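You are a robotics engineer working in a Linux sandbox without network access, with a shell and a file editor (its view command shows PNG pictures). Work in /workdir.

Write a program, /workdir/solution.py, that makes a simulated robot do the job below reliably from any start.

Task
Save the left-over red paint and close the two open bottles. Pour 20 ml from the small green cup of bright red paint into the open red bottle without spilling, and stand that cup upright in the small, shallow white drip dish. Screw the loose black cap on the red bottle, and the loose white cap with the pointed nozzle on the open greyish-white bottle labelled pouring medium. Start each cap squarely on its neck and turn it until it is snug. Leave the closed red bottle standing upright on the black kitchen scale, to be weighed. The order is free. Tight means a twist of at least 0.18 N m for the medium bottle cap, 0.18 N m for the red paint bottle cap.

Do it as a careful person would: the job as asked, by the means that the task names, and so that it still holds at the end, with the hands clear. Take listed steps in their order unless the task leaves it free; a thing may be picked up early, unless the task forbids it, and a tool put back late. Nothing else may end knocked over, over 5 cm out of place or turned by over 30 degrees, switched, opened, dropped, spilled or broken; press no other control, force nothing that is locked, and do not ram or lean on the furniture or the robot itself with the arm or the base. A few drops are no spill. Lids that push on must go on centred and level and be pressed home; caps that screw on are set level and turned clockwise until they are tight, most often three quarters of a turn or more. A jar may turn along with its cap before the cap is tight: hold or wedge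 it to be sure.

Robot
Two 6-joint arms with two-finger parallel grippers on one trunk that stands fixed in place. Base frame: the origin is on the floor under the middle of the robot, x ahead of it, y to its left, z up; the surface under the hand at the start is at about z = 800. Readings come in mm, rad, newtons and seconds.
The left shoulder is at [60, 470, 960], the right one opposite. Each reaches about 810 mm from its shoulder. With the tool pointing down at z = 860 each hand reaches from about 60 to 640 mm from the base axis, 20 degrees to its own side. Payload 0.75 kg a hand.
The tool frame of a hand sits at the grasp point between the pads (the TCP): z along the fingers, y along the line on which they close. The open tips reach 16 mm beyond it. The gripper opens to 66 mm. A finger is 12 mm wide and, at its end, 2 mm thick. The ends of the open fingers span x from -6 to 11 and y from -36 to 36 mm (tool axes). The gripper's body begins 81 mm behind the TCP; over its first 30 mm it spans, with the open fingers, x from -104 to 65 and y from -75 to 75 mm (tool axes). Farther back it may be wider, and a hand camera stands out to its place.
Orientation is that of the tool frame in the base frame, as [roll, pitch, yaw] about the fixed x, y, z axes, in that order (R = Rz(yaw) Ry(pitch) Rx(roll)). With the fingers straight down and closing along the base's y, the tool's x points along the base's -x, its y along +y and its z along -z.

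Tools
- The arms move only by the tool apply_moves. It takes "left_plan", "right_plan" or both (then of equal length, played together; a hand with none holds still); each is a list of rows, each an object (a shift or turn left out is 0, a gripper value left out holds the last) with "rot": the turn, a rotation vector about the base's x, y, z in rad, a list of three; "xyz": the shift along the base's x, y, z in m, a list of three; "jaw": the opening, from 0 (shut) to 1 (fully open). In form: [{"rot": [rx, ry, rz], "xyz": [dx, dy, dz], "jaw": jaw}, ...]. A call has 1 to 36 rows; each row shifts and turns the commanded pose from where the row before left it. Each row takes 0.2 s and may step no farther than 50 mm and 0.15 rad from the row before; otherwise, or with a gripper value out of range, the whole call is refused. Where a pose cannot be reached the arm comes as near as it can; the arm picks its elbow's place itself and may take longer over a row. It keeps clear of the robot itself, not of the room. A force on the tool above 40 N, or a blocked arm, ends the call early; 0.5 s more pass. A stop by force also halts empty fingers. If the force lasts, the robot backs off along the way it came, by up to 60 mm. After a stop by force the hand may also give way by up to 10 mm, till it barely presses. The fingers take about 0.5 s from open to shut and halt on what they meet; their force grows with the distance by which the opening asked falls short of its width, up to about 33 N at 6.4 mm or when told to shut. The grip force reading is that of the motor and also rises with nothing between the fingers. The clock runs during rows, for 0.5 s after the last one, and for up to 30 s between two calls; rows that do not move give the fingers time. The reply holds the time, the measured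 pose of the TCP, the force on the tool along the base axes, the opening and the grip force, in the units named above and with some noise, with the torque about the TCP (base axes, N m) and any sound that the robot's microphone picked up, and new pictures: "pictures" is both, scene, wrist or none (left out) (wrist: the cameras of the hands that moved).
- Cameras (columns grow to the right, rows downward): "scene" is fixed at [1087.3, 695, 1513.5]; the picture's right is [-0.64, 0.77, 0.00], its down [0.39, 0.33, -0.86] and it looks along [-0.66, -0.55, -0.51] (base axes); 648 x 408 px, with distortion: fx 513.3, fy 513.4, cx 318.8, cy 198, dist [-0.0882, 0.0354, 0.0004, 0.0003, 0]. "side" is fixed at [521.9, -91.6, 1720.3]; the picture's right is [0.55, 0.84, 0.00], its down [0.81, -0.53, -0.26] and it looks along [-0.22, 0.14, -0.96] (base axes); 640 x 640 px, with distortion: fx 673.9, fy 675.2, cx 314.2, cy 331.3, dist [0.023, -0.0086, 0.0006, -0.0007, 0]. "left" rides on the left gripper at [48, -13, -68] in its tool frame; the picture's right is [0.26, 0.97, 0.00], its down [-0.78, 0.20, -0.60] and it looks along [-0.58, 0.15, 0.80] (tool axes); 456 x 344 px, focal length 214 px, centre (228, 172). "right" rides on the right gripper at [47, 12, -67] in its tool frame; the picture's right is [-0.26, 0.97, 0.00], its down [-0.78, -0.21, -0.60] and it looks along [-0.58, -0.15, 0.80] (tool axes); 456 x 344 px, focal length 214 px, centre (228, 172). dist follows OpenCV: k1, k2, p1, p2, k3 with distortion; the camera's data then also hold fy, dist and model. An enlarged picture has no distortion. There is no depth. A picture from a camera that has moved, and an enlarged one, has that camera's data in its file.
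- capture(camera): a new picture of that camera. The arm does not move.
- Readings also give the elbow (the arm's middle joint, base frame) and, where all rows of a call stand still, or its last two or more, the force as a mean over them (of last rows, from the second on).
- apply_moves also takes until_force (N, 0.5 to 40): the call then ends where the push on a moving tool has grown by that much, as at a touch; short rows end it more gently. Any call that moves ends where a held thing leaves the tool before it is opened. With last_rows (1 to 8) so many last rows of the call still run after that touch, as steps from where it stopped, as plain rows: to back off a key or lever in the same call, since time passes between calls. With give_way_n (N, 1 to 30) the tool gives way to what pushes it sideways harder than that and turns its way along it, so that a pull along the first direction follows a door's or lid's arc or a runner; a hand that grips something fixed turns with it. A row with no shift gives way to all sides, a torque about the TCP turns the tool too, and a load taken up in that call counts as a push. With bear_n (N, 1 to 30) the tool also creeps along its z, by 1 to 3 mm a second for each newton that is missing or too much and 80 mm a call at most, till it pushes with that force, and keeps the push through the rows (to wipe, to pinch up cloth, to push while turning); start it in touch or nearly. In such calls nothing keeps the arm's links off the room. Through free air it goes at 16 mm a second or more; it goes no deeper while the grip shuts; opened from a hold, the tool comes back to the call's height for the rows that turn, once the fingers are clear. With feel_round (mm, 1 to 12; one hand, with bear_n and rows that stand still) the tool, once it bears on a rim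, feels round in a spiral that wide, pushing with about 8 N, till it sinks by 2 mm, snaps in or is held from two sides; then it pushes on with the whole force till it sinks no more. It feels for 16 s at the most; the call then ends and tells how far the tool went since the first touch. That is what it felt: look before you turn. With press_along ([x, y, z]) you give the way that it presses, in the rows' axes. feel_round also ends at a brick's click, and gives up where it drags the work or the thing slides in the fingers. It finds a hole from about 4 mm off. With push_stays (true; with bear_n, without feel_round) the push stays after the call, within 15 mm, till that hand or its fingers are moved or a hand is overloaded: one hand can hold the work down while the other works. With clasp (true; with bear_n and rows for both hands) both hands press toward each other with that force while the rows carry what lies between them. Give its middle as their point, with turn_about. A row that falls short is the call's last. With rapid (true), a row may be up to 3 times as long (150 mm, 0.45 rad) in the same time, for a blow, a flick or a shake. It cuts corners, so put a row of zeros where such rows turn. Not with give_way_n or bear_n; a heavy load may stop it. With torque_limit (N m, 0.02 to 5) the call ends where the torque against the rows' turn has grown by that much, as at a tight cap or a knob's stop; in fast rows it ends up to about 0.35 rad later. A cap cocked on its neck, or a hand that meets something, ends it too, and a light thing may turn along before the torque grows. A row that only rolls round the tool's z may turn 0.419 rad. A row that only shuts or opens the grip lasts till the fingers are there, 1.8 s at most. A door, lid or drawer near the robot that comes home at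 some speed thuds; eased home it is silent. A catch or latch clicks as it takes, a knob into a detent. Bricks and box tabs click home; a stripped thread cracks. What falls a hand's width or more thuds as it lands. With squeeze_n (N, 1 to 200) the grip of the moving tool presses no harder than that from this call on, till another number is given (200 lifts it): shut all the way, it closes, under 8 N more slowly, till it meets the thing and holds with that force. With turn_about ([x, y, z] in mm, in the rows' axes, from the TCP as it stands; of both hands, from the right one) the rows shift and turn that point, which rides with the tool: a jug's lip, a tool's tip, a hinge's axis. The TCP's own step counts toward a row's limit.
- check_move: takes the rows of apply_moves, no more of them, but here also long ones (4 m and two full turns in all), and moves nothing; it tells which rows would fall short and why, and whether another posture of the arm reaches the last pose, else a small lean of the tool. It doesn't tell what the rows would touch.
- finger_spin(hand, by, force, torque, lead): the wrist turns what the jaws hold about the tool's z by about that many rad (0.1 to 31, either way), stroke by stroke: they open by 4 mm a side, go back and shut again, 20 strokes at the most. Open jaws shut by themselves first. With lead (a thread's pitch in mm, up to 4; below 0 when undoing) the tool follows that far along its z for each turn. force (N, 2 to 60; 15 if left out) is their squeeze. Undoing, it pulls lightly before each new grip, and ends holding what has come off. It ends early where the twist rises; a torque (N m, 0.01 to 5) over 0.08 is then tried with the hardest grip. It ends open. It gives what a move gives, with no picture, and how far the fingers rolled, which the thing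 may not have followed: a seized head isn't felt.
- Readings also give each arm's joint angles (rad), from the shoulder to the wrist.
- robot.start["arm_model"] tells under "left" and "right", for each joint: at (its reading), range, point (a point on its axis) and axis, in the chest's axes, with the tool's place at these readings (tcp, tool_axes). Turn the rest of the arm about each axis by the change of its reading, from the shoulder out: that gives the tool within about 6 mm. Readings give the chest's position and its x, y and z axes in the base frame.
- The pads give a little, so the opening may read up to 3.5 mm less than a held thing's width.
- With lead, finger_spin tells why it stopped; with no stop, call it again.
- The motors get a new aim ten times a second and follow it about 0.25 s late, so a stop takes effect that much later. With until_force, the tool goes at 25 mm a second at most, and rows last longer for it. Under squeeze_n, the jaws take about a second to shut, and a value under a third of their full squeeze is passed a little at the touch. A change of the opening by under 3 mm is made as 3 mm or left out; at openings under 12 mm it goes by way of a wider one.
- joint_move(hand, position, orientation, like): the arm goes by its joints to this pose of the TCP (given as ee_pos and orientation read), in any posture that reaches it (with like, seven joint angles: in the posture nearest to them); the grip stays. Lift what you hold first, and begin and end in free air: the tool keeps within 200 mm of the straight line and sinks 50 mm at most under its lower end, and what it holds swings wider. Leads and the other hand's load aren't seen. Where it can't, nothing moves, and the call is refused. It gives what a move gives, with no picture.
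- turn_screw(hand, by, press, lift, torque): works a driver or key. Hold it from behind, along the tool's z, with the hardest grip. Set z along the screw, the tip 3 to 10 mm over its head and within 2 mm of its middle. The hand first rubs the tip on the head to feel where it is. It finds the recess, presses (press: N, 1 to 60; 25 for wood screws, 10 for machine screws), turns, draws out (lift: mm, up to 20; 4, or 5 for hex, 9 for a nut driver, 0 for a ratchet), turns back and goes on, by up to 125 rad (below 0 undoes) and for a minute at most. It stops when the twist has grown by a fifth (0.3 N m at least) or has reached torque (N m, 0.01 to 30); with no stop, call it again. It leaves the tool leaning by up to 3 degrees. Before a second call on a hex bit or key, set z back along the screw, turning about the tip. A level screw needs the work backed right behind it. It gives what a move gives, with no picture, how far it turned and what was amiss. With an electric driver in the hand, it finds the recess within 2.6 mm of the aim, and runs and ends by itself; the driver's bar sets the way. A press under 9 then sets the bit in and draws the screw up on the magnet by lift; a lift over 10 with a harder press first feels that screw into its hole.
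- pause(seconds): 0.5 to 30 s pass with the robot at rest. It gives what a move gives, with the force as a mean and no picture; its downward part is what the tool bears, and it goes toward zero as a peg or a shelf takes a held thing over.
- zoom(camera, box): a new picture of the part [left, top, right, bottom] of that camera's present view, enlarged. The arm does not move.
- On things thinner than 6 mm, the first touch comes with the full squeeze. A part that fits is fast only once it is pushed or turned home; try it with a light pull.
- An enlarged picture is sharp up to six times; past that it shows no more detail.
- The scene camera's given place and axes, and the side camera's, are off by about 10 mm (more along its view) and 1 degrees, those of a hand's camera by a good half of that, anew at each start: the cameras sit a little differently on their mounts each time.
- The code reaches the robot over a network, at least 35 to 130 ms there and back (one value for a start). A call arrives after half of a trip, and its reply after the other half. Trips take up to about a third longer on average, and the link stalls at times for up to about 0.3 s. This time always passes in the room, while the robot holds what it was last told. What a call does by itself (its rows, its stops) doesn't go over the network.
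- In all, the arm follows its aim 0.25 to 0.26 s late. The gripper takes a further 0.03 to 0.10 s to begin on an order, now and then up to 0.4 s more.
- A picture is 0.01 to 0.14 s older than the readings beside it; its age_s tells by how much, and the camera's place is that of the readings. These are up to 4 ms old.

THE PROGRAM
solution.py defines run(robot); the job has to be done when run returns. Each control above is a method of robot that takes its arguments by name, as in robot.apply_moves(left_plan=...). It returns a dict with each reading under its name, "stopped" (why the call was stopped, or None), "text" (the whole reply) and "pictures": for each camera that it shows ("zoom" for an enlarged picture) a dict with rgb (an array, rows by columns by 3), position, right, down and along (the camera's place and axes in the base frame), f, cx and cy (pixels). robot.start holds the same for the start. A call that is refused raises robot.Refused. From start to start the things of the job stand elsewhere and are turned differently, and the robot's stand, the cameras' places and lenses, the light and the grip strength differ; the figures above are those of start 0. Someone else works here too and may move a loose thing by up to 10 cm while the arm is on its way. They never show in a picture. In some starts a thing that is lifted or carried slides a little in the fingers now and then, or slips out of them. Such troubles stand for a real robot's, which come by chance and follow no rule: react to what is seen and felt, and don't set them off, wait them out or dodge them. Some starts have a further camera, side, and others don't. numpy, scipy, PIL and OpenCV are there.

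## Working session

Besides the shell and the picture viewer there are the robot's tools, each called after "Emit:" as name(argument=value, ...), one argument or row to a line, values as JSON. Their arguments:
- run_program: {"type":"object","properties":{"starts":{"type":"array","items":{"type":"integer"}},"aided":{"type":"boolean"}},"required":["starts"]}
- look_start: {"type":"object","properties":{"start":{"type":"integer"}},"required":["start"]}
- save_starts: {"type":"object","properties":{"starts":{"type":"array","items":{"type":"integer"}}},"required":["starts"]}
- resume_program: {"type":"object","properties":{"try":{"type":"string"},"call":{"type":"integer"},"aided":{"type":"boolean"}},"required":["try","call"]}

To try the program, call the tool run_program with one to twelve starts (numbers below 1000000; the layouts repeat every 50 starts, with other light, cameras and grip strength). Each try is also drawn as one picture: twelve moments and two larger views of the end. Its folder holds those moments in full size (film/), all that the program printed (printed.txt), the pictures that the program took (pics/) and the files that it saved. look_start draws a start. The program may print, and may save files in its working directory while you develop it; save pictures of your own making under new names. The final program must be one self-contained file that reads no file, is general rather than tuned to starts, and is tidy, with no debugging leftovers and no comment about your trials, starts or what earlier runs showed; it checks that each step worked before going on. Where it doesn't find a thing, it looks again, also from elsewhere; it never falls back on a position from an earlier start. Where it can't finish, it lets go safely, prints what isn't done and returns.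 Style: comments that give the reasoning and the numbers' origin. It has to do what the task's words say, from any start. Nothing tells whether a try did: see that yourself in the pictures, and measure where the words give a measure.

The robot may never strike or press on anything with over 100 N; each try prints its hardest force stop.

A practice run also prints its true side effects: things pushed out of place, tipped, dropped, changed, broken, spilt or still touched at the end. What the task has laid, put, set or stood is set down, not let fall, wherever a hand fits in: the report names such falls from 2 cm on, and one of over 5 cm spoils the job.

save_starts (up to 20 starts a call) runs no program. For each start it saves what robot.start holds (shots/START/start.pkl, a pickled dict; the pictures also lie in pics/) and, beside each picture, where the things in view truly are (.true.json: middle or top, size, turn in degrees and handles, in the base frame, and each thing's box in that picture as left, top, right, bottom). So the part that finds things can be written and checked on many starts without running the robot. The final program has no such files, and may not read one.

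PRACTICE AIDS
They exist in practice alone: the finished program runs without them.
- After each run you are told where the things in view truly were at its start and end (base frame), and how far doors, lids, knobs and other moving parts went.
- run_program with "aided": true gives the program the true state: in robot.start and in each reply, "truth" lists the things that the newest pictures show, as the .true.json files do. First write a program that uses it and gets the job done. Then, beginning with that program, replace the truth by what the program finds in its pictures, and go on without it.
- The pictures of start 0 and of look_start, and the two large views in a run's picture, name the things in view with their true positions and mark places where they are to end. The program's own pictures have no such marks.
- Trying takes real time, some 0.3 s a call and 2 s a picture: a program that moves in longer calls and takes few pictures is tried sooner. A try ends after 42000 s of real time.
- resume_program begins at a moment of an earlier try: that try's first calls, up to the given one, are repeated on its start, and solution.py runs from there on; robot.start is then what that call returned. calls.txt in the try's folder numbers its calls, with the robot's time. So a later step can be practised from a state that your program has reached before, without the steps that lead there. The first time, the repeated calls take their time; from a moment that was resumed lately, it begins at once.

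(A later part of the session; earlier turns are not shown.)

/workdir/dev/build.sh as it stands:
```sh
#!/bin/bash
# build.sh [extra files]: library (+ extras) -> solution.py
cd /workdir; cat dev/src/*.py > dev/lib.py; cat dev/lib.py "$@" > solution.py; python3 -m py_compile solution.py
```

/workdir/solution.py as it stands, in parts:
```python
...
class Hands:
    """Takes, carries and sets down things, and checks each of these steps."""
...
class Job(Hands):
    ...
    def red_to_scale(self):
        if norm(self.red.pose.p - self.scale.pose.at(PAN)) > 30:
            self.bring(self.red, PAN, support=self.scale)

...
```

Emit:
run_program(
  starts=[419,421,422,424,425,427,430,432,433,435,438,444],
  aided=false,
)

```text
start 419: the program ran to its end; ended at 819 s after 491 calls; force stops 0; side effects: none; picture: runs/050_start419/film.png
truly, at the start (base frame, mm): red paint cup middle [351.0, 112.0, 827.0], turned 112.0 degrees; red paint bottle middle [419.0, -39.0, 874.0], turned 61.0 degrees; shallow drip dish middle [599.0, 176.0, 806.0], turned -177.0 degrees; pouring medium bottle middle [451.0, -235.0, 880.0], turned 143.0 degrees; kitchen scale pan top [398.0, 250.0, 818.0], turned -90.0 degrees; kitchen scale tare button middle [294.0, 195.0, 819.0], slid to -0.0 (shut 0.0, open 2.0); red paint bottle cap middle [360.0, -140.0, 808.0], turned -90.0 degrees; medium bottle cap middle [370.0, -250.0, 823.0], turned -90.0 degrees; kitchen scale middle [380.0, 250.0, 809.0], turned -90.0 degrees
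truly, at the end (base frame, mm): red paint cup middle [599.0, 176.0, 831.0], turned 101.0 degrees; red paint bottle middle [399.0, 249.0, 892.0], turned 83.0 degrees; shallow drip dish middle [599.0, 176.0, 806.0], turned -177.0 degrees; pouring medium bottle middle [450.0, -236.0, 880.0], turned 147.0 degrees; kitchen scale pan top [398.0, 250.0, 818.0], turned -90.0 degrees; red paint bottle cap middle [399.0, 249.0, 962.0], turned 168.0 degrees; medium bottle cap middle [450.0, -236.0, 972.0], turned 168.0 degrees; turntable middle [400.0, 680.0, 866.0], turned to -0.0 degrees (shut 0.0, open 360.0); small empty cup middle [300.0, -660.0, 827.0], turned -90.0 degrees; turntable base middle [400.0, 680.0, 826.0], turned -90.0 degrees; kitchen scale middle [380.0, 250.0, 809.0], turned -90.0 degrees; kitchen scale tare button middle [294.0, 195.0, 819.0], slid to -0.0 (shut 0.0, open 2.0); empty pouring cup middle [620.0, 470.0, 842.0], turned -90.0 degrees
truly, parts that move: kitchen scale tare button slides from 0 (shut) to 2 (open) mm: -0 at the start, -0 to -0 on the way, -0 at the end; turntable turns from 0 (shut) to 360 (open) degrees: -0 at the start, -0 to -0 on the way, -0 at the end; airbrush trigger slides from 0 (shut) to 4 (open) mm: -0 at the start, -0 to -0 on the way, -0 at the end
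20.3 ml poured

start 421: the program ran to its end; ended at 927 s after 547 calls; force stops 0; side effects: none; picture: runs/050_start421/film.png
truly, at the start (base frame, mm): red paint cup middle [417.0, 74.0, 827.0], turned -44.0 degrees; red paint bottle middle [360.0, -43.0, 874.0], turned 88.0 degrees; shallow drip dish middle [596.0, 162.0, 806.0], turned -42.0 degrees; pouring medium bottle middle [513.0, -82.0, 880.0], turned 1.0 degrees; kitchen scale pan top [398.0, 250.0, 818.0], turned -90.0 degrees; kitchen scale tare button middle [294.0, 195.0, 819.0], slid to -0.0 (shut 0.0, open 2.0); red paint bottle cap middle [360.0, -140.0, 808.0], turned -90.0 degrees; medium bottle cap middle [370.0, -250.0, 823.0], turned -90.0 degrees; kitchen scale middle [380.0, 250.0, 809.0], turned -90.0 degrees
truly, at the end (base frame, mm): red paint cup middle [598.0, 162.0, 831.0], turned -41.0 degrees; red paint bottle middle [399.0, 248.0, 892.0], turned 110.0 degrees; shallow drip dish middle [596.0, 162.0, 806.0], turned -43.0 degrees; pouring medium bottle middle [513.0, -81.0, 880.0], turned -13.0 degrees; red paint bottle cap middle [399.0, 248.0, 962.0], turned 168.0 degrees; turntable middle [400.0, 680.0, 866.0], turned to -0.0 degrees (shut 0.0, open 360.0); small empty cup middle [300.0, -660.0, 827.0], turned -90.0 degrees; turntable base middle [400.0, 680.0, 826.0], turned -90.0 degrees; kitchen scale middle [380.0, 250.0, 809.0], turned -90.0 degrees; kitchen scale tare button middle [294.0, 195.0, 819.0], slid to -0.0 (shut 0.0, open 2.0); empty pouring cup middle [620.0, 470.0, 842.0], turned -90.0 degrees
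truly, parts that move: kitchen scale tare button slides from 0 (shut) to 2 (open) mm: -0 at the start, -0 to -0 on the way, -0 at the end; turntable turns from 0 (shut) to 360 (open) degrees: -0 at the start, -0 to -0 on the way, -0 at the end; airbrush trigger slides from 0 (shut) to 4 (open) mm: -0 at the start, -0 to -0 on the way, -0 at the end
21.1 ml poured

start 422: the program ran to its end; ended at 945 s after 572 calls; force stops 0; side effects: none; picture: runs/050_start422/film.png
truly, at the start (base frame, mm): red paint cup middle [331.0, 79.0, 827.0], turned -120.0 degrees; red paint bottle middle [427.0, 70.0, 874.0], turned -33.0 degrees; shallow drip dish middle [574.0, 185.0, 806.0], turned 21.0 degrees; pouring medium bottle middle [520.0, -92.0, 880.0], turned 143.0 degrees; kitchen scale pan top [398.0, 250.0, 818.0], turned -90.0 degrees; kitchen scale tare button middle [294.0, 195.0, 819.0], slid to -0.0 (shut 0.0, open 2.0); red paint bottle cap middle [360.0, -140.0, 808.0], turned -90.0 degrees; kitchen scale middle [380.0, 250.0, 809.0], turned -90.0 degrees; medium bottle cap middle [370.0, -250.0, 823.0], turned -90.0 degrees
truly, at the end (base frame, mm): red paint cup middle [573.0, 183.0, 831.0], turned -177.0 degrees; red paint bottle middle [399.0, 248.0, 892.0], turned -18.0 degrees; shallow drip dish middle [575.0, 184.0, 806.0], turned 20.0 degrees; pouring medium bottle middle [520.0, -91.0, 880.0], turned 137.0 degrees; kitchen scale pan top [398.0, 250.0, 818.0], turned -90.0 degrees; red paint bottle cap middle [399.0, 248.0, 962.0], turned 161.0 degrees; turntable middle [400.0, 680.0, 866.0], turned to -0.0 degrees (shut 0.0, open 360.0); small empty cup middle [300.0, -660.0, 827.0], turned -90.0 degrees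; turntable base middle [400.0, 680.0, 826.0], turned -90.0 degrees; kitchen scale middle [380.0, 250.0, 809.0], turned -90.0 degrees; kitchen scale tare button middle [294.0, 195.0, 819.0], slid to -0.0 (shut 0.0, open 2.0); empty pouring cup middle [620.0, 470.0, 842.0], turned -90.0 degrees
truly, parts that move: kitchen scale tare button slides from 0 (shut) to 2 (open) mm: -0 at the start, -0 to -0 on the way, -0 at the end; turntable turns from 0 (shut) to 360 (open) degrees: -0 at the start, -0 to -0 on the way, -0 at the end; airbrush trigger slides from 0 (shut) to 4 (open) mm: -0 at the start, -0 to -0 on the way, -0 at the end
21.1 ml poured
Trying to close the medium bottle: the right arm was stopped in row 2 (right hand): the held thing left the tool; the commanded pose is now the measured one

start 424: the program ran to its end; ended at 866 s after 522 calls; force stops 0; side effects: none; picture: runs/050_start424/film.png
truly, at the start (base frame, mm): red paint cup middle [333.0, 62.0, 827.0], turned -165.0 degrees; red paint bottle middle [438.0, -63.0, 874.0], turned 79.0 degrees; shallow drip dish middle [534.0, 9.0, 806.0], turned 177.0 degrees; pouring medium bottle middle [494.0, -250.0, 880.0], turned 174.0 degrees; kitchen scale pan top [398.0, 250.0, 818.0], turned -90.0 degrees; red paint bottle cap middle [360.0, -140.0, 808.0], turned -90.0 degrees; turntable middle [400.0, 680.0, 866.0], turned to -0.0 degrees (shut 0.0, open 360.0); medium bottle cap middle [370.0, -250.0, 823.0], turned -90.0 degrees; turntable base middle [400.0, 680.0, 826.0], turned -90.0 degrees; kitchen scale middle [380.0, 250.0, 809.0], turned -90.0 degrees; kitchen scale tare button middle [294.0, 195.0, 819.0], slid to -0.0 (shut 0.0, open 2.0)
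truly, at the end (base frame, mm): red paint cup middle [533.0, 10.0, 831.0], turned 144.0 degrees; red paint bottle middle [399.0, 249.0, 892.0], turned 98.0 degrees; shallow drip dish middle [534.0, 8.0, 806.0], turned 177.0 degrees; pouring medium bottle middle [494.0, -252.0, 880.0], turned 175.0 degrees; kitchen scale pan top [398.0, 250.0, 818.0], turned -90.0 degrees; red paint bottle cap middle [399.0, 249.0, 962.0], turned -174.0 degrees; medium bottle cap middle [494.0, -252.0, 972.0], turned 144.0 degrees; turntable middle [400.0, 680.0, 866.0], turned to -0.0 degrees (shut 0.0, open 360.0); small empty cup middle [300.0, -660.0, 827.0], turned -90.0 degrees; turntable base middle [400.0, 680.0, 826.0], turned -90.0 degrees; kitchen scale middle [380.0, 250.0, 809.0], turned -90.0 degrees; kitchen scale tare button middle [294.0, 195.0, 819.0], slid to -0.0 (shut 0.0, open 2.0); empty pouring cup middle [620.0, 470.0, 842.0], turned -90.0 degrees
truly, parts that move: turntable turns from 0 (shut) to 360 (open) degrees: -0 at the start, -0 to -0 on the way, -0 at the end; kitchen scale tare button slides from 0 (shut) to 2 (open) mm: -0 at the start, -0 to -0 on the way, -0 at the end; airbrush trigger slides from 0 (shut) to 4 (open) mm: -0 at the start, -0 to -0 on the way, -0 at the end
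20.3 ml poured

start 425: the program ran to its end; ended at 1010 s after 584 calls; force stops 0; side effects: none; picture: runs/050_start425/film.png
truly, at the start (base frame, mm): red paint cup middle [349.0, 89.0, 827.0], turned -13.0 degrees; red paint bottle middle [322.0, -41.0, 874.0], turned 138.0 degrees; shallow drip dish middle [499.0, 125.0, 806.0], turned 35.0 degrees; pouring medium bottle middle [514.0, -171.0, 880.0], turned 0.0 degrees; kitchen scale pan top [448.0, 300.0, 818.0], turned -90.0 degrees; kitchen scale tare button middle [344.0, 245.0, 819.0], slid to -0.0 (shut 0.0, open 2.0); red paint bottle cap middle [410.0, -90.0, 808.0], turned -90.0 degrees; medium bottle cap middle [420.0, -200.0, 823.0], turned -90.0 degrees; kitchen scale middle [430.0, 300.0, 809.0], turned -90.0 degrees
truly, at the end (base frame, mm): red paint cup middle [500.0, 126.0, 831.0], turned 36.0 degrees; red paint bottle middle [450.0, 298.0, 892.0], turned -177.0 degrees; shallow drip dish middle [498.0, 125.0, 806.0], turned 35.0 degrees; pouring medium bottle middle [514.0, -171.0, 880.0], turned 6.0 degrees; red paint bottle cap middle [450.0, 298.0, 962.0], turned -116.0 degrees; small empty cup middle [350.0, -610.0, 827.0], turned -90.0 degrees; kitchen scale middle [430.0, 300.0, 809.0], turned -90.0 degrees; kitchen scale tare button middle [344.0, 245.0, 819.0], slid to -0.0 (shut 0.0, open 2.0); turntable middle [450.0, 730.0, 866.0], turned to -0.0 degrees (shut 0.0, open 360.0); medium bottle cap middle [514.0, -171.0, 972.0], turned 149.0 degrees
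truly, parts that move: kitchen scale tare button slides from 0 (shut) to 2 (open) mm: -0 at the start, -0 to -0 on the way, -0 at the end; turntable turns from 0 (shut) to 360 (open) degrees: -0 at the start, -0 to -0 on the way, -0 at the end; airbrush trigger slides from 0 (shut) to 4 (open) mm: -0 at the start, -0 to -0 on the way, -0 at the end
21.1 ml poured
Trying to close the medium bottle: the right arm was stopped in row 7 (right hand): the held thing left the tool; the commanded pose is now the measured one

start 427: the program ran to its end; ended at 1042 s after 669 calls; force stops 0; side effects: none; picture: runs/050_start427/film.png
truly, at the start (base frame, mm): red paint cup middle [341.0, 45.0, 827.0], turned -48.0 degrees; red paint bottle middle [342.0, -72.0, 874.0], turned -107.0 degrees; shallow drip dish middle [476.0, 36.0, 806.0], turned 157.0 degrees; pouring medium bottle middle [454.0, -238.0, 880.0], turned 98.0 degrees; kitchen scale pan top [398.0, 250.0, 818.0], turned -90.0 degrees; medium bottle cap middle [370.0, -250.0, 823.0], turned -90.0 degrees; red paint bottle cap middle [360.0, -140.0, 808.0], turned -90.0 degrees; turntable middle [400.0, 680.0, 866.0], turned to -0.0 degrees (shut 0.0, open 360.0); turntable base middle [400.0, 680.0, 826.0], turned -90.0 degrees; kitchen scale middle [380.0, 250.0, 809.0], turned -90.0 degrees; kitchen scale tare button middle [294.0, 195.0, 819.0], slid to -0.0 (shut 0.0, open 2.0)
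truly, at the end (base frame, mm): red paint cup middle [476.0, 32.0, 831.0], turned 77.0 degrees; red paint bottle middle [400.0, 251.0, 892.0], turned -75.0 degrees; shallow drip dish middle [475.0, 33.0, 806.0], turned 154.0 degrees; pouring medium bottle middle [455.0, -238.0, 880.0], turned 106.0 degrees; kitchen scale pan top [398.0, 250.0, 818.0], turned -90.0 degrees; red paint bottle cap middle [400.0, 251.0, 962.0], turned 174.0 degrees; medium bottle cap middle [455.0, -238.0, 972.0], turned 171.0 degrees; turntable middle [400.0, 680.0, 866.0], turned to -0.0 degrees (shut 0.0, open 360.0); small empty cup middle [300.0, -660.0, 827.0], turned -90.0 degrees; turntable base middle [400.0, 680.0, 826.0], turned -90.0 degrees; kitchen scale middle [380.0, 250.0, 809.0], turned -90.0 degrees; kitchen scale tare button middle [294.0, 195.0, 819.0], slid to -0.0 (shut 0.0, open 2.0); empty pouring cup middle [620.0, 470.0, 842.0], turned -90.0 degrees
truly, parts that move: turntable turns from 0 (shut) to 360 (open) degrees: -0 at the start, -0 to -0 on the way, -0 at the end; kitchen scale tare button slides from 0 (shut) to 2 (open) mm: -0 at the start, -0 to -0 on the way, -0 at the end; airbrush trigger slides from 0 (shut) to 4 (open) mm: -0 at the start, -0 to -0 on the way, -0 at the end
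20.3 ml poured
Trying to stand the cup in the dish: the cup can't be set down there as it is held
Trying to close the medium bottle: the right arm was stopped in row 1 (right hand): the held thing left the tool; the commanded pose is now the measured one

start 430: the program ran to its end; ended at 876 s after 531 calls; force stops 0; side effects: none; picture: runs/050_start430/film.png
truly, at the start (base frame, mm): red paint cup middle [400.0, 36.0, 827.0], turned 161.0 degrees; red paint bottle middle [295.0, -67.0, 874.0], turned 101.0 degrees; shallow drip dish middle [488.0, 97.0, 806.0], turned 63.0 degrees; pouring medium bottle middle [471.0, -97.0, 880.0], turned -175.0 degrees; kitchen scale pan top [398.0, 250.0, 818.0], turned -90.0 degrees; red paint bottle cap middle [360.0, -140.0, 808.0], turned -90.0 degrees; kitchen scale tare button middle [294.0, 195.0, 819.0], slid to -0.0 (shut 0.0, open 2.0); medium bottle cap middle [370.0, -250.0, 823.0], turned -90.0 degrees; kitchen scale middle [380.0, 250.0, 809.0], turned -90.0 degrees
truly, at the end (base frame, mm): red paint cup middle [487.0, 97.0, 831.0], turned 140.0 degrees; red paint bottle middle [400.0, 248.0, 892.0], turned 138.0 degrees; shallow drip dish middle [488.0, 97.0, 806.0], turned 63.0 degrees; pouring medium bottle middle [473.0, -97.0, 880.0], turned -178.0 degrees; kitchen scale pan top [398.0, 250.0, 818.0], turned -90.0 degrees; red paint bottle cap middle [400.0, 248.0, 962.0], turned 166.0 degrees; turntable middle [400.0, 680.0, 866.0], turned to -0.0 degrees (shut 0.0, open 360.0); small empty cup middle [300.0, -660.0, 827.0], turned -90.0 degrees; kitchen scale middle [380.0, 250.0, 809.0], turned -90.0 degrees; turntable base middle [400.0, 680.0, 826.0],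 turned -90.0 degrees; kitchen scale tare button middle [294.0, 195.0, 819.0], slid to -0.0 (shut 0.0, open 2.0); empty pouring cup middle [620.0, 470.0, 842.0], turned -90.0 degrees; medium bottle cap middle [473.0, -97.0, 972.0], turned 180.0 degrees
truly, parts that move: kitchen scale tare button slides from 0 (shut) to 2 (open) mm: -0 at the start, -0 to -0 on the way, -0 at the end; turntable turns from 0 (shut) to 360 (open) degrees: -0 at the start, -0 to -0 on the way, -0 at the end; airbrush trigger slides from 0 (shut) to 4 (open) mm: -0 at the start, -0 to -0 on the way, -0 at the end
20.3 ml poured

start 432: the program ran to its end; ended at 593 s after 258 calls; force stops 0; side effects: bottle red tipped; spilled 8 ml or g; bottle red was dropped, not set down; something was spilt; picture: runs/050_start432/film.png
truly, at the start (base frame, mm): red paint cup middle [456.0, 81.0, 827.0], turned -151.0 degrees; red paint bottle middle [366.0, 13.0, 874.0], turned -22.0 degrees; shallow drip dish middle [606.0, 171.0, 806.0], turned -23.0 degrees; pouring medium bottle middle [537.0, -147.0, 880.0], turned -31.0 degrees; kitchen scale pan top [448.0, 250.0, 818.0], turned -90.0 degrees; kitchen scale tare button middle [344.0, 195.0, 819.0], slid to -0.0 (shut 0.0, open 2.0); red paint bottle cap middle [410.0, -140.0, 808.0], turned -90.0 degrees; medium bottle cap middle [420.0, -250.0, 823.0], turned -90.0 degrees; kitchen scale middle [430.0, 250.0, 809.0], turned -90.0 degrees
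truly, at the end (base frame, mm): red paint cup middle [455.0, 78.0, 827.0], turned -152.0 degrees; red paint bottle middle [433.0, 135.0, 827.0], turned 81.0 degrees; shallow drip dish middle [606.0, 171.0, 806.0], turned -23.0 degrees; pouring medium bottle middle [537.0, -147.0, 880.0], turned -31.0 degrees; kitchen scale pan top [448.0, 252.0, 818.0], turned -90.0 degrees; small empty cup middle [350.0, -660.0, 827.0], turned -90.0 degrees; turntable middle [450.0, 680.0, 866.0], turned to -0.0 degrees (shut 0.0, open 360.0); medium bottle cap middle [420.0, -250.0, 823.0], turned -90.0 degrees; kitchen scale middle [430.0, 252.0, 809.0], turned -90.0 degrees; kitchen scale tare button middle [344.0, 197.0, 819.0], slid to -0.0 (shut 0.0, open 2.0)
truly, parts that move: kitchen scale tare button slides from 0 (shut) to 2 (open) mm: -0 at the start, -0 to -0 on the way, -0 at the end; turntable turns from 0 (shut) to 360 (open) degrees: -0 at the start, -0 to -0 on the way, -0 at the end; airbrush trigger slides from 0 (shut) to 4 (open) mm: -0 at the start, -0 to -0 on the way, -0 at the end
Trying to pour 20 ml into the red bottle: the left arm was stopped in row 8 (left hand): the held thing left the tool; the commanded pose is now the measured one
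Trying to pour 20 ml into the red bottle: the red bottle is not seen standing anywhere in reach
Trying to pour 20 ml into the red bottle: the red bottle is not seen standing anywhere in reach
Trying to pour 20 ml into the red bottle: the red bottle is not seen standing anywhere in reach
Trying to pour 20 ml into the red bottle: the red bottle is not seen standing anywhere in reach
Trying to pour 20 ml into the red bottle: the red bottle is not seen standing anywhere in reach
Trying to pour 20 ml into the red bottle: the red bottle is not seen standing anywhere in reach
Trying to pour 20 ml into the red bottle: the red bottle is not seen standing anywhere in reach
Not done: pour 20 ml into the red bottle; stand the cup in the dish; close the red bottle; stand the red bottle on the scale; close the medium bottle; put the medium bottle back; see that all is still in place

start 433: the program ran to its end; ended at 888 s after 534 calls; force stops 0; side effects: none; picture: runs/050_start433/film.png
truly, at the start (base frame, mm): red paint cup middle [388.0, -8.0, 827.0], turned -75.0 degrees; red paint bottle middle [274.0, -47.0, 874.0], turned -99.0 degrees; shallow drip dish middle [567.0, -8.0, 806.0], turned 174.0 degrees; pouring medium bottle middle [435.0, -160.0, 880.0], turned -159.0 degrees; kitchen scale pan top [398.0, 250.0, 818.0], turned -90.0 degrees; medium bottle cap middle [370.0, -250.0, 823.0], turned -90.0 degrees; red paint bottle cap middle [360.0, -140.0, 808.0], turned -90.0 degrees; turntable middle [400.0, 680.0, 866.0], turned to -0.0 degrees (shut 0.0, open 360.0); kitchen scale middle [380.0, 250.0, 809.0], turned -90.0 degrees; kitchen scale tare button middle [294.0, 195.0, 819.0], slid to -0.0 (shut 0.0, open 2.0)
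truly, at the end (base frame, mm): red paint cup middle [567.0, -9.0, 831.0], turned -139.0 degrees; red paint bottle middle [398.0, 249.0, 892.0], turned -82.0 degrees; shallow drip dish middle [567.0, -8.0, 806.0], turned 174.0 degrees; pouring medium bottle middle [440.0, -159.0, 880.0], turned -162.0 degrees; kitchen scale pan top [398.0, 250.0, 818.0], turned -90.0 degrees; red paint bottle cap middle [398.0, 249.0, 962.0], turned -81.0 degrees; turntable middle [400.0, 680.0, 866.0], turned to -0.0 degrees (shut 0.0, open 360.0); small empty cup middle [300.0, -660.0, 827.0], turned -90.0 degrees; medium bottle cap middle [440.0, -159.0, 972.0], turned 176.0 degrees; kitchen scale middle [380.0, 250.0, 809.0], turned -90.0 degrees; kitchen scale tare button middle [294.0, 195.0, 819.0], slid to -0.0 (shut 0.0, open 2.0); empty pouring cup middle [620.0, 470.0, 842.0], turned -90.0 degrees
truly, parts that move: turntable turns from 0 (shut) to 360 (open) degrees: -0 at the start, -0 to -0 on the way, -0 at the end; kitchen scale tare button slides from 0 (shut) to 2 (open) mm: -0 at the start, -0 to -0 on the way, -0 at the end; airbrush trigger slides from 0 (shut) to 4 (open) mm: -0 at the start, -0 to -0 on the way, -0 at the end
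19.5 ml poured

start 435: the program ran to its end; ended at 890 s after 565 calls; force stops 0; side effects: none; picture: runs/050_start435/film.png
truly, at the start (base frame, mm): red paint cup middle [284.0, -64.0, 827.0], turned -179.0 degrees; red paint bottle middle [371.0, -90.0, 874.0], turned 127.0 degrees; shallow drip dish middle [467.0, -15.0, 806.0], turned -11.0 degrees; pouring medium bottle middle [455.0, -219.0, 880.0], turned 162.0 degrees; kitchen scale pan top [398.0, 200.0, 818.0], turned -90.0 degrees; turntable middle [400.0, 630.0, 866.0], turned to -0.0 degrees (shut 0.0, open 360.0); red paint bottle cap middle [360.0, -190.0, 808.0], turned -90.0 degrees; medium bottle cap middle [370.0, -300.0, 823.0], turned -90.0 degrees
truly, at the end (base frame, mm): red paint cup middle [466.0, -14.0, 831.0], turned 141.0 degrees; red paint bottle middle [399.0, 200.0, 892.0], turned 141.0 degrees; shallow drip dish middle [467.0, -15.0, 806.0], turned -11.0 degrees; pouring medium bottle middle [454.0, -219.0, 880.0], turned 155.0 degrees; kitchen scale pan top [398.0, 200.0, 818.0], turned -90.0 degrees; turntable middle [400.0, 630.0, 866.0], turned to -0.0 degrees (shut 0.0, open 360.0); red paint bottle cap middle [399.0, 200.0, 962.0], turned -163.0 degrees; medium bottle cap middle [454.0, -219.0, 972.0], turned 160.0 degrees; small empty cup middle [300.0, -710.0, 827.0], turned -90.0 degrees; kitchen scale middle [380.0, 200.0, 809.0], turned -90.0 degrees; kitchen scale tare button middle [294.0, 145.0, 819.0], slid to -0.0 (shut 0.0, open 2.0)
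truly, parts that move: turntable turns from 0 (shut) to 360 (open) degrees: -0 at the start, -0 to -0 on the way, -0 at the end; kitchen scale tare button slides from 0 (shut) to 2 (open) mm: -0 at the start, -0 to -0 on the way, -0 at the end; airbrush trigger slides from 0 (shut) to 4 (open) mm: -0 at the start, -0 to -0 on the way, -0 at the end
18.8 ml poured

start 438: the program ran to its end; ended at 983 s after 610 calls; force stops 0; side effects: none; picture: runs/050_start438/film.png
truly, at the start (base frame, mm): red paint cup middle [291.0, -8.0, 827.0], turned 173.0 degrees; red paint bottle middle [427.0, -17.0, 874.0], turned 24.0 degrees; shallow drip dish middle [517.0, 98.0, 806.0], turned 78.0 degrees; pouring medium bottle middle [462.0, -236.0, 880.0], turned 126.0 degrees; kitchen scale pan top [398.0, 250.0, 818.0], turned -90.0 degrees; kitchen scale tare button middle [294.0, 195.0, 819.0], slid to -0.0 (shut 0.0, open 2.0); medium bottle cap middle [370.0, -250.0, 823.0], turned -90.0 degrees; red paint bottle cap middle [360.0, -140.0, 808.0], turned -90.0 degrees; kitchen scale middle [380.0, 250.0, 809.0], turned -90.0 degrees
truly, at the end (base frame, mm): red paint cup middle [523.0, 100.0, 831.0], turned 123.0 degrees; red paint bottle middle [398.0, 249.0, 892.0], turned 20.0 degrees; shallow drip dish middle [525.0, 99.0, 806.0], turned 75.0 degrees; pouring medium bottle middle [464.0, -237.0, 880.0], turned 133.0 degrees; kitchen scale pan top [398.0, 250.0, 818.0], turned -90.0 degrees; red paint bottle cap middle [398.0, 249.0, 962.0], turned 165.0 degrees; medium bottle cap middle [464.0, -237.0, 972.0], turned 150.0 degrees; turntable middle [400.0, 680.0, 866.0], turned to -0.0 degrees (shut 0.0, open 360.0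); small empty cup middle [300.0, -660.0, 827.0], turned -90.0 degrees; kitchen scale middle [380.0, 250.0, 809.0], turned -90.0 degrees; kitchen scale tare button middle [294.0, 195.0, 819.0], slid to -0.0 (shut 0.0, open 2.0); empty pouring cup middle [620.0, 470.0, 842.0], turned -90.0 degrees
truly, parts that move: kitchen scale tare button slides from 0 (shut) to 2 (open) mm: -0 at the start, -0 to -0 on the way, -0 at the end; turntable turns from 0 (shut) to 360 (open) degrees: -0 at the start, -0 to -0 on the way, -0 at the end; airbrush trigger slides from 0 (shut) to 4 (open) mm: -0 at the start, -0 to -0 on the way, -0 at the end
20.3 ml poured

start 444: the program ran to its end; ended at 887 s after 548 calls; force stops 0; side effects: none; picture: runs/050_start444/film.png
truly, at the start (base frame, mm): red paint cup middle [279.0, 73.0, 827.0], turned 123.0 degrees; red paint bottle middle [314.0, -22.0, 874.0], turned -7.0 degrees; shallow drip dish middle [478.0, 35.0, 806.0], turned 143.0 degrees; pouring medium bottle middle [483.0, -100.0, 880.0], turned -104.0 degrees; kitchen scale pan top [398.0, 250.0, 818.0], turned -90.0 degrees; kitchen scale tare button middle [294.0, 195.0, 819.0], slid to -0.0 (shut 0.0, open 2.0); red paint bottle cap middle [360.0, -140.0, 808.0], turned -90.0 degrees; medium bottle cap middle [370.0, -250.0, 823.0], turned -90.0 degrees; kitchen scale middle [380.0, 250.0, 809.0], turned -90.0 degrees
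truly, at the end (base frame, mm): red paint cup middle [478.0, 35.0, 831.0], turned 140.0 degrees; red paint bottle middle [397.0, 250.0, 892.0], turned -12.0 degrees; shallow drip dish middle [479.0, 34.0, 806.0], turned 143.0 degrees; pouring medium bottle middle [484.0, -97.0, 880.0], turned -115.0 degrees; kitchen scale pan top [398.0, 250.0, 818.0], turned -90.0 degrees; red paint bottle cap middle [397.0, 250.0, 962.0], turned 164.0 degrees; turntable middle [400.0, 680.0, 866.0], turned to -0.0 degrees (shut 0.0, open 360.0); small empty cup middle [300.0, -660.0, 827.0], turned -90.0 degrees; kitchen scale middle [380.0, 250.0, 809.0], turned -90.0 degrees; kitchen scale tare button middle [294.0, 195.0, 819.0], slid to -0.0 (shut 0.0, open 2.0); medium bottle cap middle [484.0, -97.0, 972.0], turned 156.0 degrees
truly, parts that move: kitchen scale tare button slides from 0 (shut) to 2 (open) mm: -0 at the start, -0 to -0 on the way, -0 at the end; turntable turns from 0 (shut) to 360 (open) degrees: -0 at the start, -0 to -0 on the way, -0 at the end; airbrush trigger slides from 0 (shut) to 4 (open) mm: -0 at the start, -0 to -0 on the way, -0 at the end
20.3 ml poured
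```

```bash
cd /workdir; sed -n 28,60p runs/050_start432/calls.txt | awk '{printf "%s:%s:%s  ",$1,$2,$4}'; echo; ls runs/050_start432/film; ls runs/050_start432/pics | grep png | head -60 | tr '\n' ' '
```

```text
28:80.0:zoom  29:80.1:zoom  30:111.5:apply_moves  31:116.3:apply_moves  32:116.4:capture  33:117.2:capture  34:117.3:capture  35:117.8:zoom  36:117.9:zoom  37:118.0:zoom  38:120.6:apply_moves  39:121.8:apply_moves  40:123.0:apply_moves  41:126.0:apply_moves  42:127.2:apply_moves  43:128.4:apply_moves  44:129.6:apply_moves  45:130.8:apply_moves  46:132.0:apply_moves  47:133.2:apply_moves  48:135.0:apply_moves  49:137.0:apply_moves  50:138.2:apply_moves  51:139.4:apply_moves  52:139.5:zoom  53:139.6:zoom  54:140.0:zoom  55:147.0:apply_moves  56:150.0:apply_moves  57:151.2:apply_moves  58:153.4:apply_moves  59:156.0:apply_moves  60:158.6:apply_moves  
00_0s.png
01_26s.png
02_78s.png
03_126s.png
04_156s.png
05_191s.png
06_247s.png
07_297s.png
08_355s.png
09_421s.png
10_524s.png
11_593s.png
000_left.png 000_right.png 000_scene.png 000_side.png 003_zoom.png 004_zoom.png 005_zoom.png 006_zoom.png 009_left.png 011_left.png 014_left.png 016_left.png 020_right.png 023_right.png 026_right.png 028_right.png 031_scene.png 032_zoom.png 033_zoom.png 034_zoom.png 035_zoom.png 039_left.png 040_side.png 041_scene.png 042_zoom.png 043_zoom.png 044_zoom.png 061_zoom.png 062_zoom.png 063_zoom.png 074_zoom.png 075_zoom.png 076_zoom.png 077_zoom.png 078_zoom.png 079_zoom.png 080_zoom.png 081_zoom.png 084_left.png 086_left.png 089_left.png 091_left.png 096_right.png 098_right.png 101_right.png 103_right.png 107_zoom.png 108_zoom.png 109_zoom.png 110_zoom.png 111_zoom.png 112_zoom.png 113_zoom.png 114_zoom.png 116_left.png 119_left.png 121_left.png 124_left.png 128_right.png 131_right.png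 
```

View /workdir/runs/050_start432/film.png

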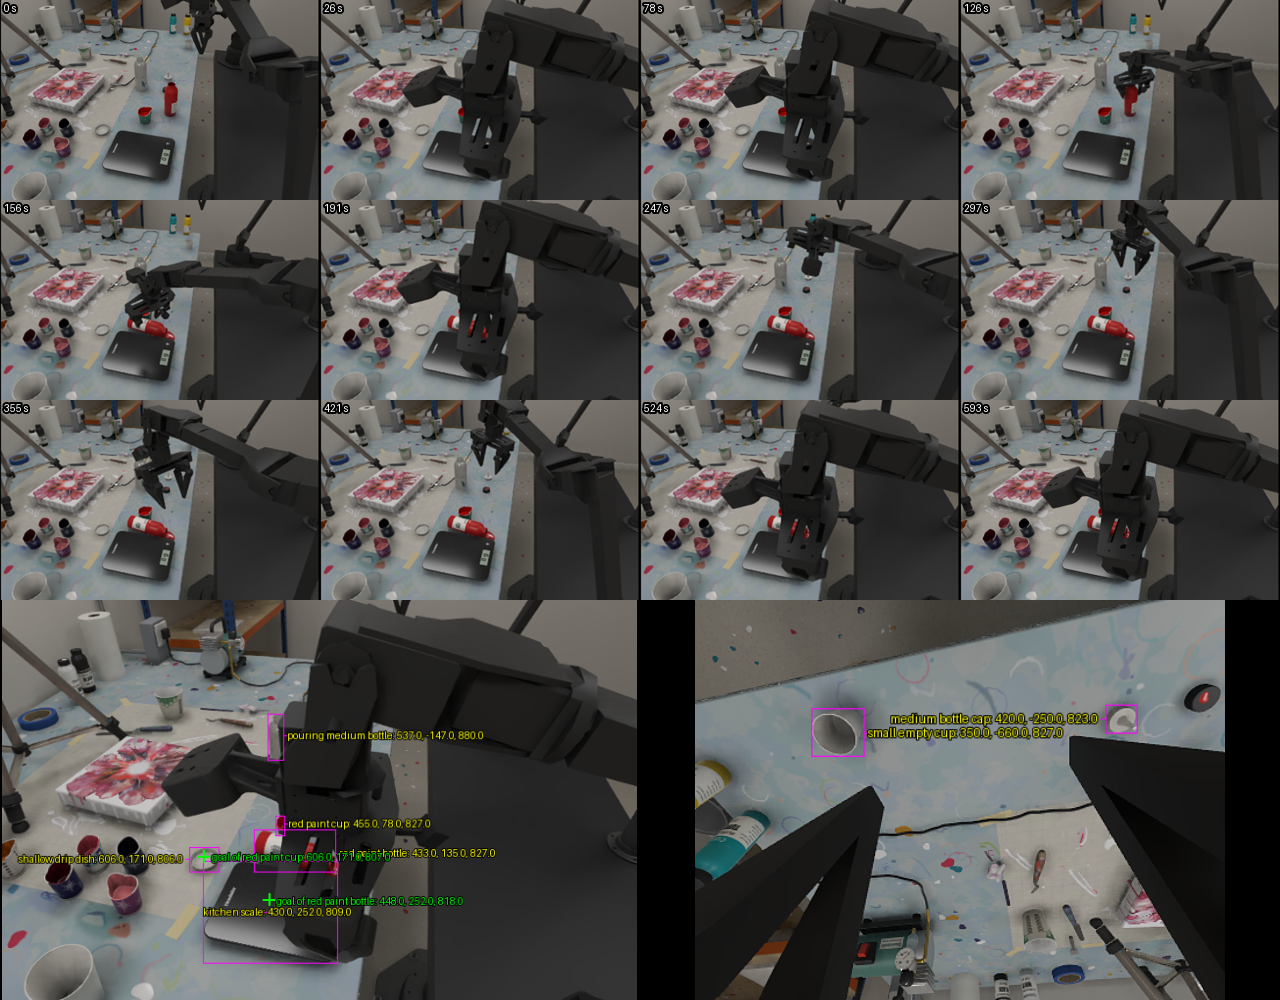

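```bash
cd /workdir; cp solution.py dev/solution_050.py; cp -r dev/src dev/src_050; cat > dev/firststop.py <<'E'

def _halt(self): raise KeyboardInterrupt
Hands.let_go=_halt
Job.pour=lambda self: self.red_to_scale()
STOP=2
E
dev/build.sh dev/dbg.py dev/firststop.py
```

```text
(no output)
```

Emit:
run_program(
  starts=[432],
  aided=true,
)

```text
start 432: the program ran to its end; ended at 170 s after 72 calls; force stops 0; side effects: none; picture: runs/051_start432/film.png
truly, at the start (base frame, mm): red paint cup middle [456.0, 81.0, 827.0], turned -151.0 degrees; red paint bottle middle [366.0, 13.0, 874.0], turned -22.0 degrees; shallow drip dish middle [606.0, 171.0, 806.0], turned -23.0 degrees; pouring medium bottle middle [537.0, -147.0, 880.0], turned -31.0 degrees; kitchen scale pan top [448.0, 250.0, 818.0], turned -90.0 degrees; kitchen scale tare button middle [344.0, 195.0, 819.0], slid to -0.0 (shut 0.0, open 2.0); red paint bottle cap middle [410.0, -140.0, 808.0], turned -90.0 degrees; medium bottle cap middle [420.0, -250.0, 823.0], turned -90.0 degrees; kitchen scale middle [430.0, 250.0, 809.0], turned -90.0 degrees
truly, at the end (base frame, mm): red paint cup middle [456.0, 81.0, 827.0], turned -151.0 degrees; red paint bottle middle [448.0, 250.0, 892.0], turned -2.0 degrees; shallow drip dish middle [606.0, 171.0, 806.0], turned -23.0 degrees; pouring medium bottle middle [537.0, -147.0, 880.0], turned -31.0 degrees; kitchen scale pan top [448.0, 250.0, 818.0], turned -90.0 degrees; small empty cup middle [350.0, -660.0, 827.0], turned -90.0 degrees; turntable middle [450.0, 680.0, 866.0], turned to -0.0 degrees (shut 0.0, open 360.0); medium bottle cap middle [420.0, -250.0, 823.0], turned -90.0 degrees; kitchen scale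 middle [430.0, 250.0, 809.0], turned -90.0 degrees; kitchen scale tare button middle [344.0, 195.0, 819.0], slid to -0.0 (shut 0.0, open 2.0)
truly, parts that move: kitchen scale tare button slides from 0 (shut) to 2 (open) mm: -0 at the start, -0 to -0 on the way, -0 at the end; turntable turns from 0 (shut) to 360 (open) degrees: -0 at the start, -0 to -0 on the way, -0 at the end; airbrush trigger slides from 0 (shut) to 4 (open) mm: -0 at the start, -0 to -0 on the way, -0 at the end
time 169.7 calls 72 pics 37 cpu 106
```

```bash
cd /workdir; cp dev/solution_050.py solution.py; cut -c1-200 runs/051_start432/notes.txt
```

```text
   0.0 #0 ===== 0 find the things
  48.3 #29 search:scale True [427. 249. 800.] true-mine [3.5 1.2 0. ] tilt 0 cpu 4
  48.3 #29 search:red bottle True [363.  13. 800.] true-mine [ 2.9  0.5 -0.7] tilt 0 cpu 5
  48.3 #29 search:cup True [454.  81. 800.] true-mine [ 1.9 -0.5  0.2] tilt 0 cpu 33
  48.3 #29 search:black cap True [ 406. -140.  800.]  
  48.3 #29 search:medium bottle True [ 533. -148.  800.] true-mine [3.6 0.7 0. ] tilt 0 cpu 5
  48.3 #29 search:white cap True [ 416. -249.  800.] true-mine [ 3.8 -0.6 -0.8] tilt 0 cpu 5
  48.3 #29 search:dish True [602. 170. 800.] true-mine [4.1 1.4 0.5] tilt 0 
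  48.3 #29 ===== 1 pour 20 ml into the red bottle
 110.7 #30 jaws: left (66.0,) -> 65.9 F 0.0 
 115.5 #31   settle left [348.  36. 987.] [-1.   2.1 -0. ] -> [-1.   2.1 -0. ] 0.6deg n 0 F [-9. 15. -3.]
 115.5 #34 refresh:left False 
 115.5 #37 measure:red bottle,left at [362.9  12.6 800. ] moved [-0.2  0.   0. ] [0. 0. 0.] deg tilt 0.0 like 0.53 true-mine [ 3.1  0.4 -0.7] tilt 0 
 121.9 #40   settle left [350.  32. 973.] [ 1.6 -0.4  0.6] -> [ 0.4  0.8 -0.3] 0.2deg n 2 F [-8. 11. -3.]
 128.5 #44   settle left [362.  14. 902.] [-0.4  1.2  0.3] -> [ 0.1  0.2 -0.6] 0.6deg n 3 F [-7. 11. -1.]
 130.1 #45 jaws: left (0, 28) -> 51.4 F 25.1 
 133.3 #47   settle left [362.  14. 923.] [ 0.8 -0.7  5.1] -> [ 0.3 -0.  -0.3] 0.1deg n 1 F [  0.   1. -10.]
 133.3 #50 measure_held:red bottle,left at [362.3  12.6 821.1] moved [-0.1  0.1  0.8] [ 0.4  1.  -0. ] deg tilt 1.1 like 0.31 true-mine [2.4 0.9 0.2] tilt 0 
 133.3 #50 take:red bottle  cpu 7
 138.2 #51   settle left [362.  14. 940.] [-0.2  0.2 -0.4] -> [-0.2  0.2 -0.4] 0.1deg n 0 F [ -1.   0. -10.]
 141.2 #52   settle left [354. 148. 940.] [0.4 0.1 1.5] -> [0.4 0.1 1.5] 0.4deg n 0 F [ 12. -14.  -0.]
 144.2 #53   settle left [441. 250. 940.] [ 0.8  0.7 -0.6] -> [ 0.8  0.7 -0.6] 0.7deg n 0 F [-6.  4.  1.]
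 144.2 #53 carry:left  
 144.2 #56 refresh:left False 
 144.2 #59 measure_held:red bottle,left at [445.7 248.1 839. ] moved [ 0.8  0.3 -0.2] [ 0.4 -0.5  0. ] deg tilt 0.9 like 0.51 true-mine [2.3 1.4 0.3] tilt 1 
 152.2 #61   settle left [445. 249. 831.] [ 1.1 -2.1  1.7] -> [ 0.4 -0.3  1.7] 0.1deg n 1 F [-14.   7.  -4.]
 154.3 #62   settle left [445. 249. 823.] [-0.4  0.3  0.8] -> [-0.4  0.3  0.8] 0.5deg n 0 F [ 1. -2.  4.]
 156.3 #66 measure_held:red bottle,left at [444.7 249.4 817.8] moved [-1.6  1.3  0.1] [0.8 0.9 0. ] deg tilt 0.7 like 0.48 true-mine [ 2.6  1.3 -0.5] tilt 0 
 162.5 #67 jaws: left (66.0,) -> 65.9 F 0.0 
 169.7 #70 release:left  
 169.7 #70 put:left,scale  cpu 9
 169.7 #72 measure:red bottle at [444.9 248.8 818. ] moved [ 0.1 -0.6  0. ] [0. 0. 0.] deg tilt 0.0 like 0.52 true-mine [ 3.1  1.2 -0.7] tilt 0 
 169.7 #72 check_standing:red bottle  
```

```bash
cd /workdir; cmp solution.py dev/solution_050.py && echo same; wc solution.py; ls runs | tail -20; ls runs/050_start421 runs/050_start421/film
```

```text
same
  2187  14414 114386 solution.py
049_start309
049_start311
049_start312
049_start313
049_start315
049_start316
049_start318
050_start419
050_start421
050_start422
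050_start424
050_start425
050_start427
050_start430
050_start432
050_start433
050_start435
050_start438
050_start444
051_start432
runs/050_start421:
calls.txt
film
film.png
pics
printed.txt
solution.py

runs/050_start421/film:
00_0s.png
01_49s.png
02_120s.png
03_172s.png
04_221s.png
05_300s.png
06_363s.png
07_465s.png
08_588s.png
09_722s.png
10_822s.png
11_927s.png
```

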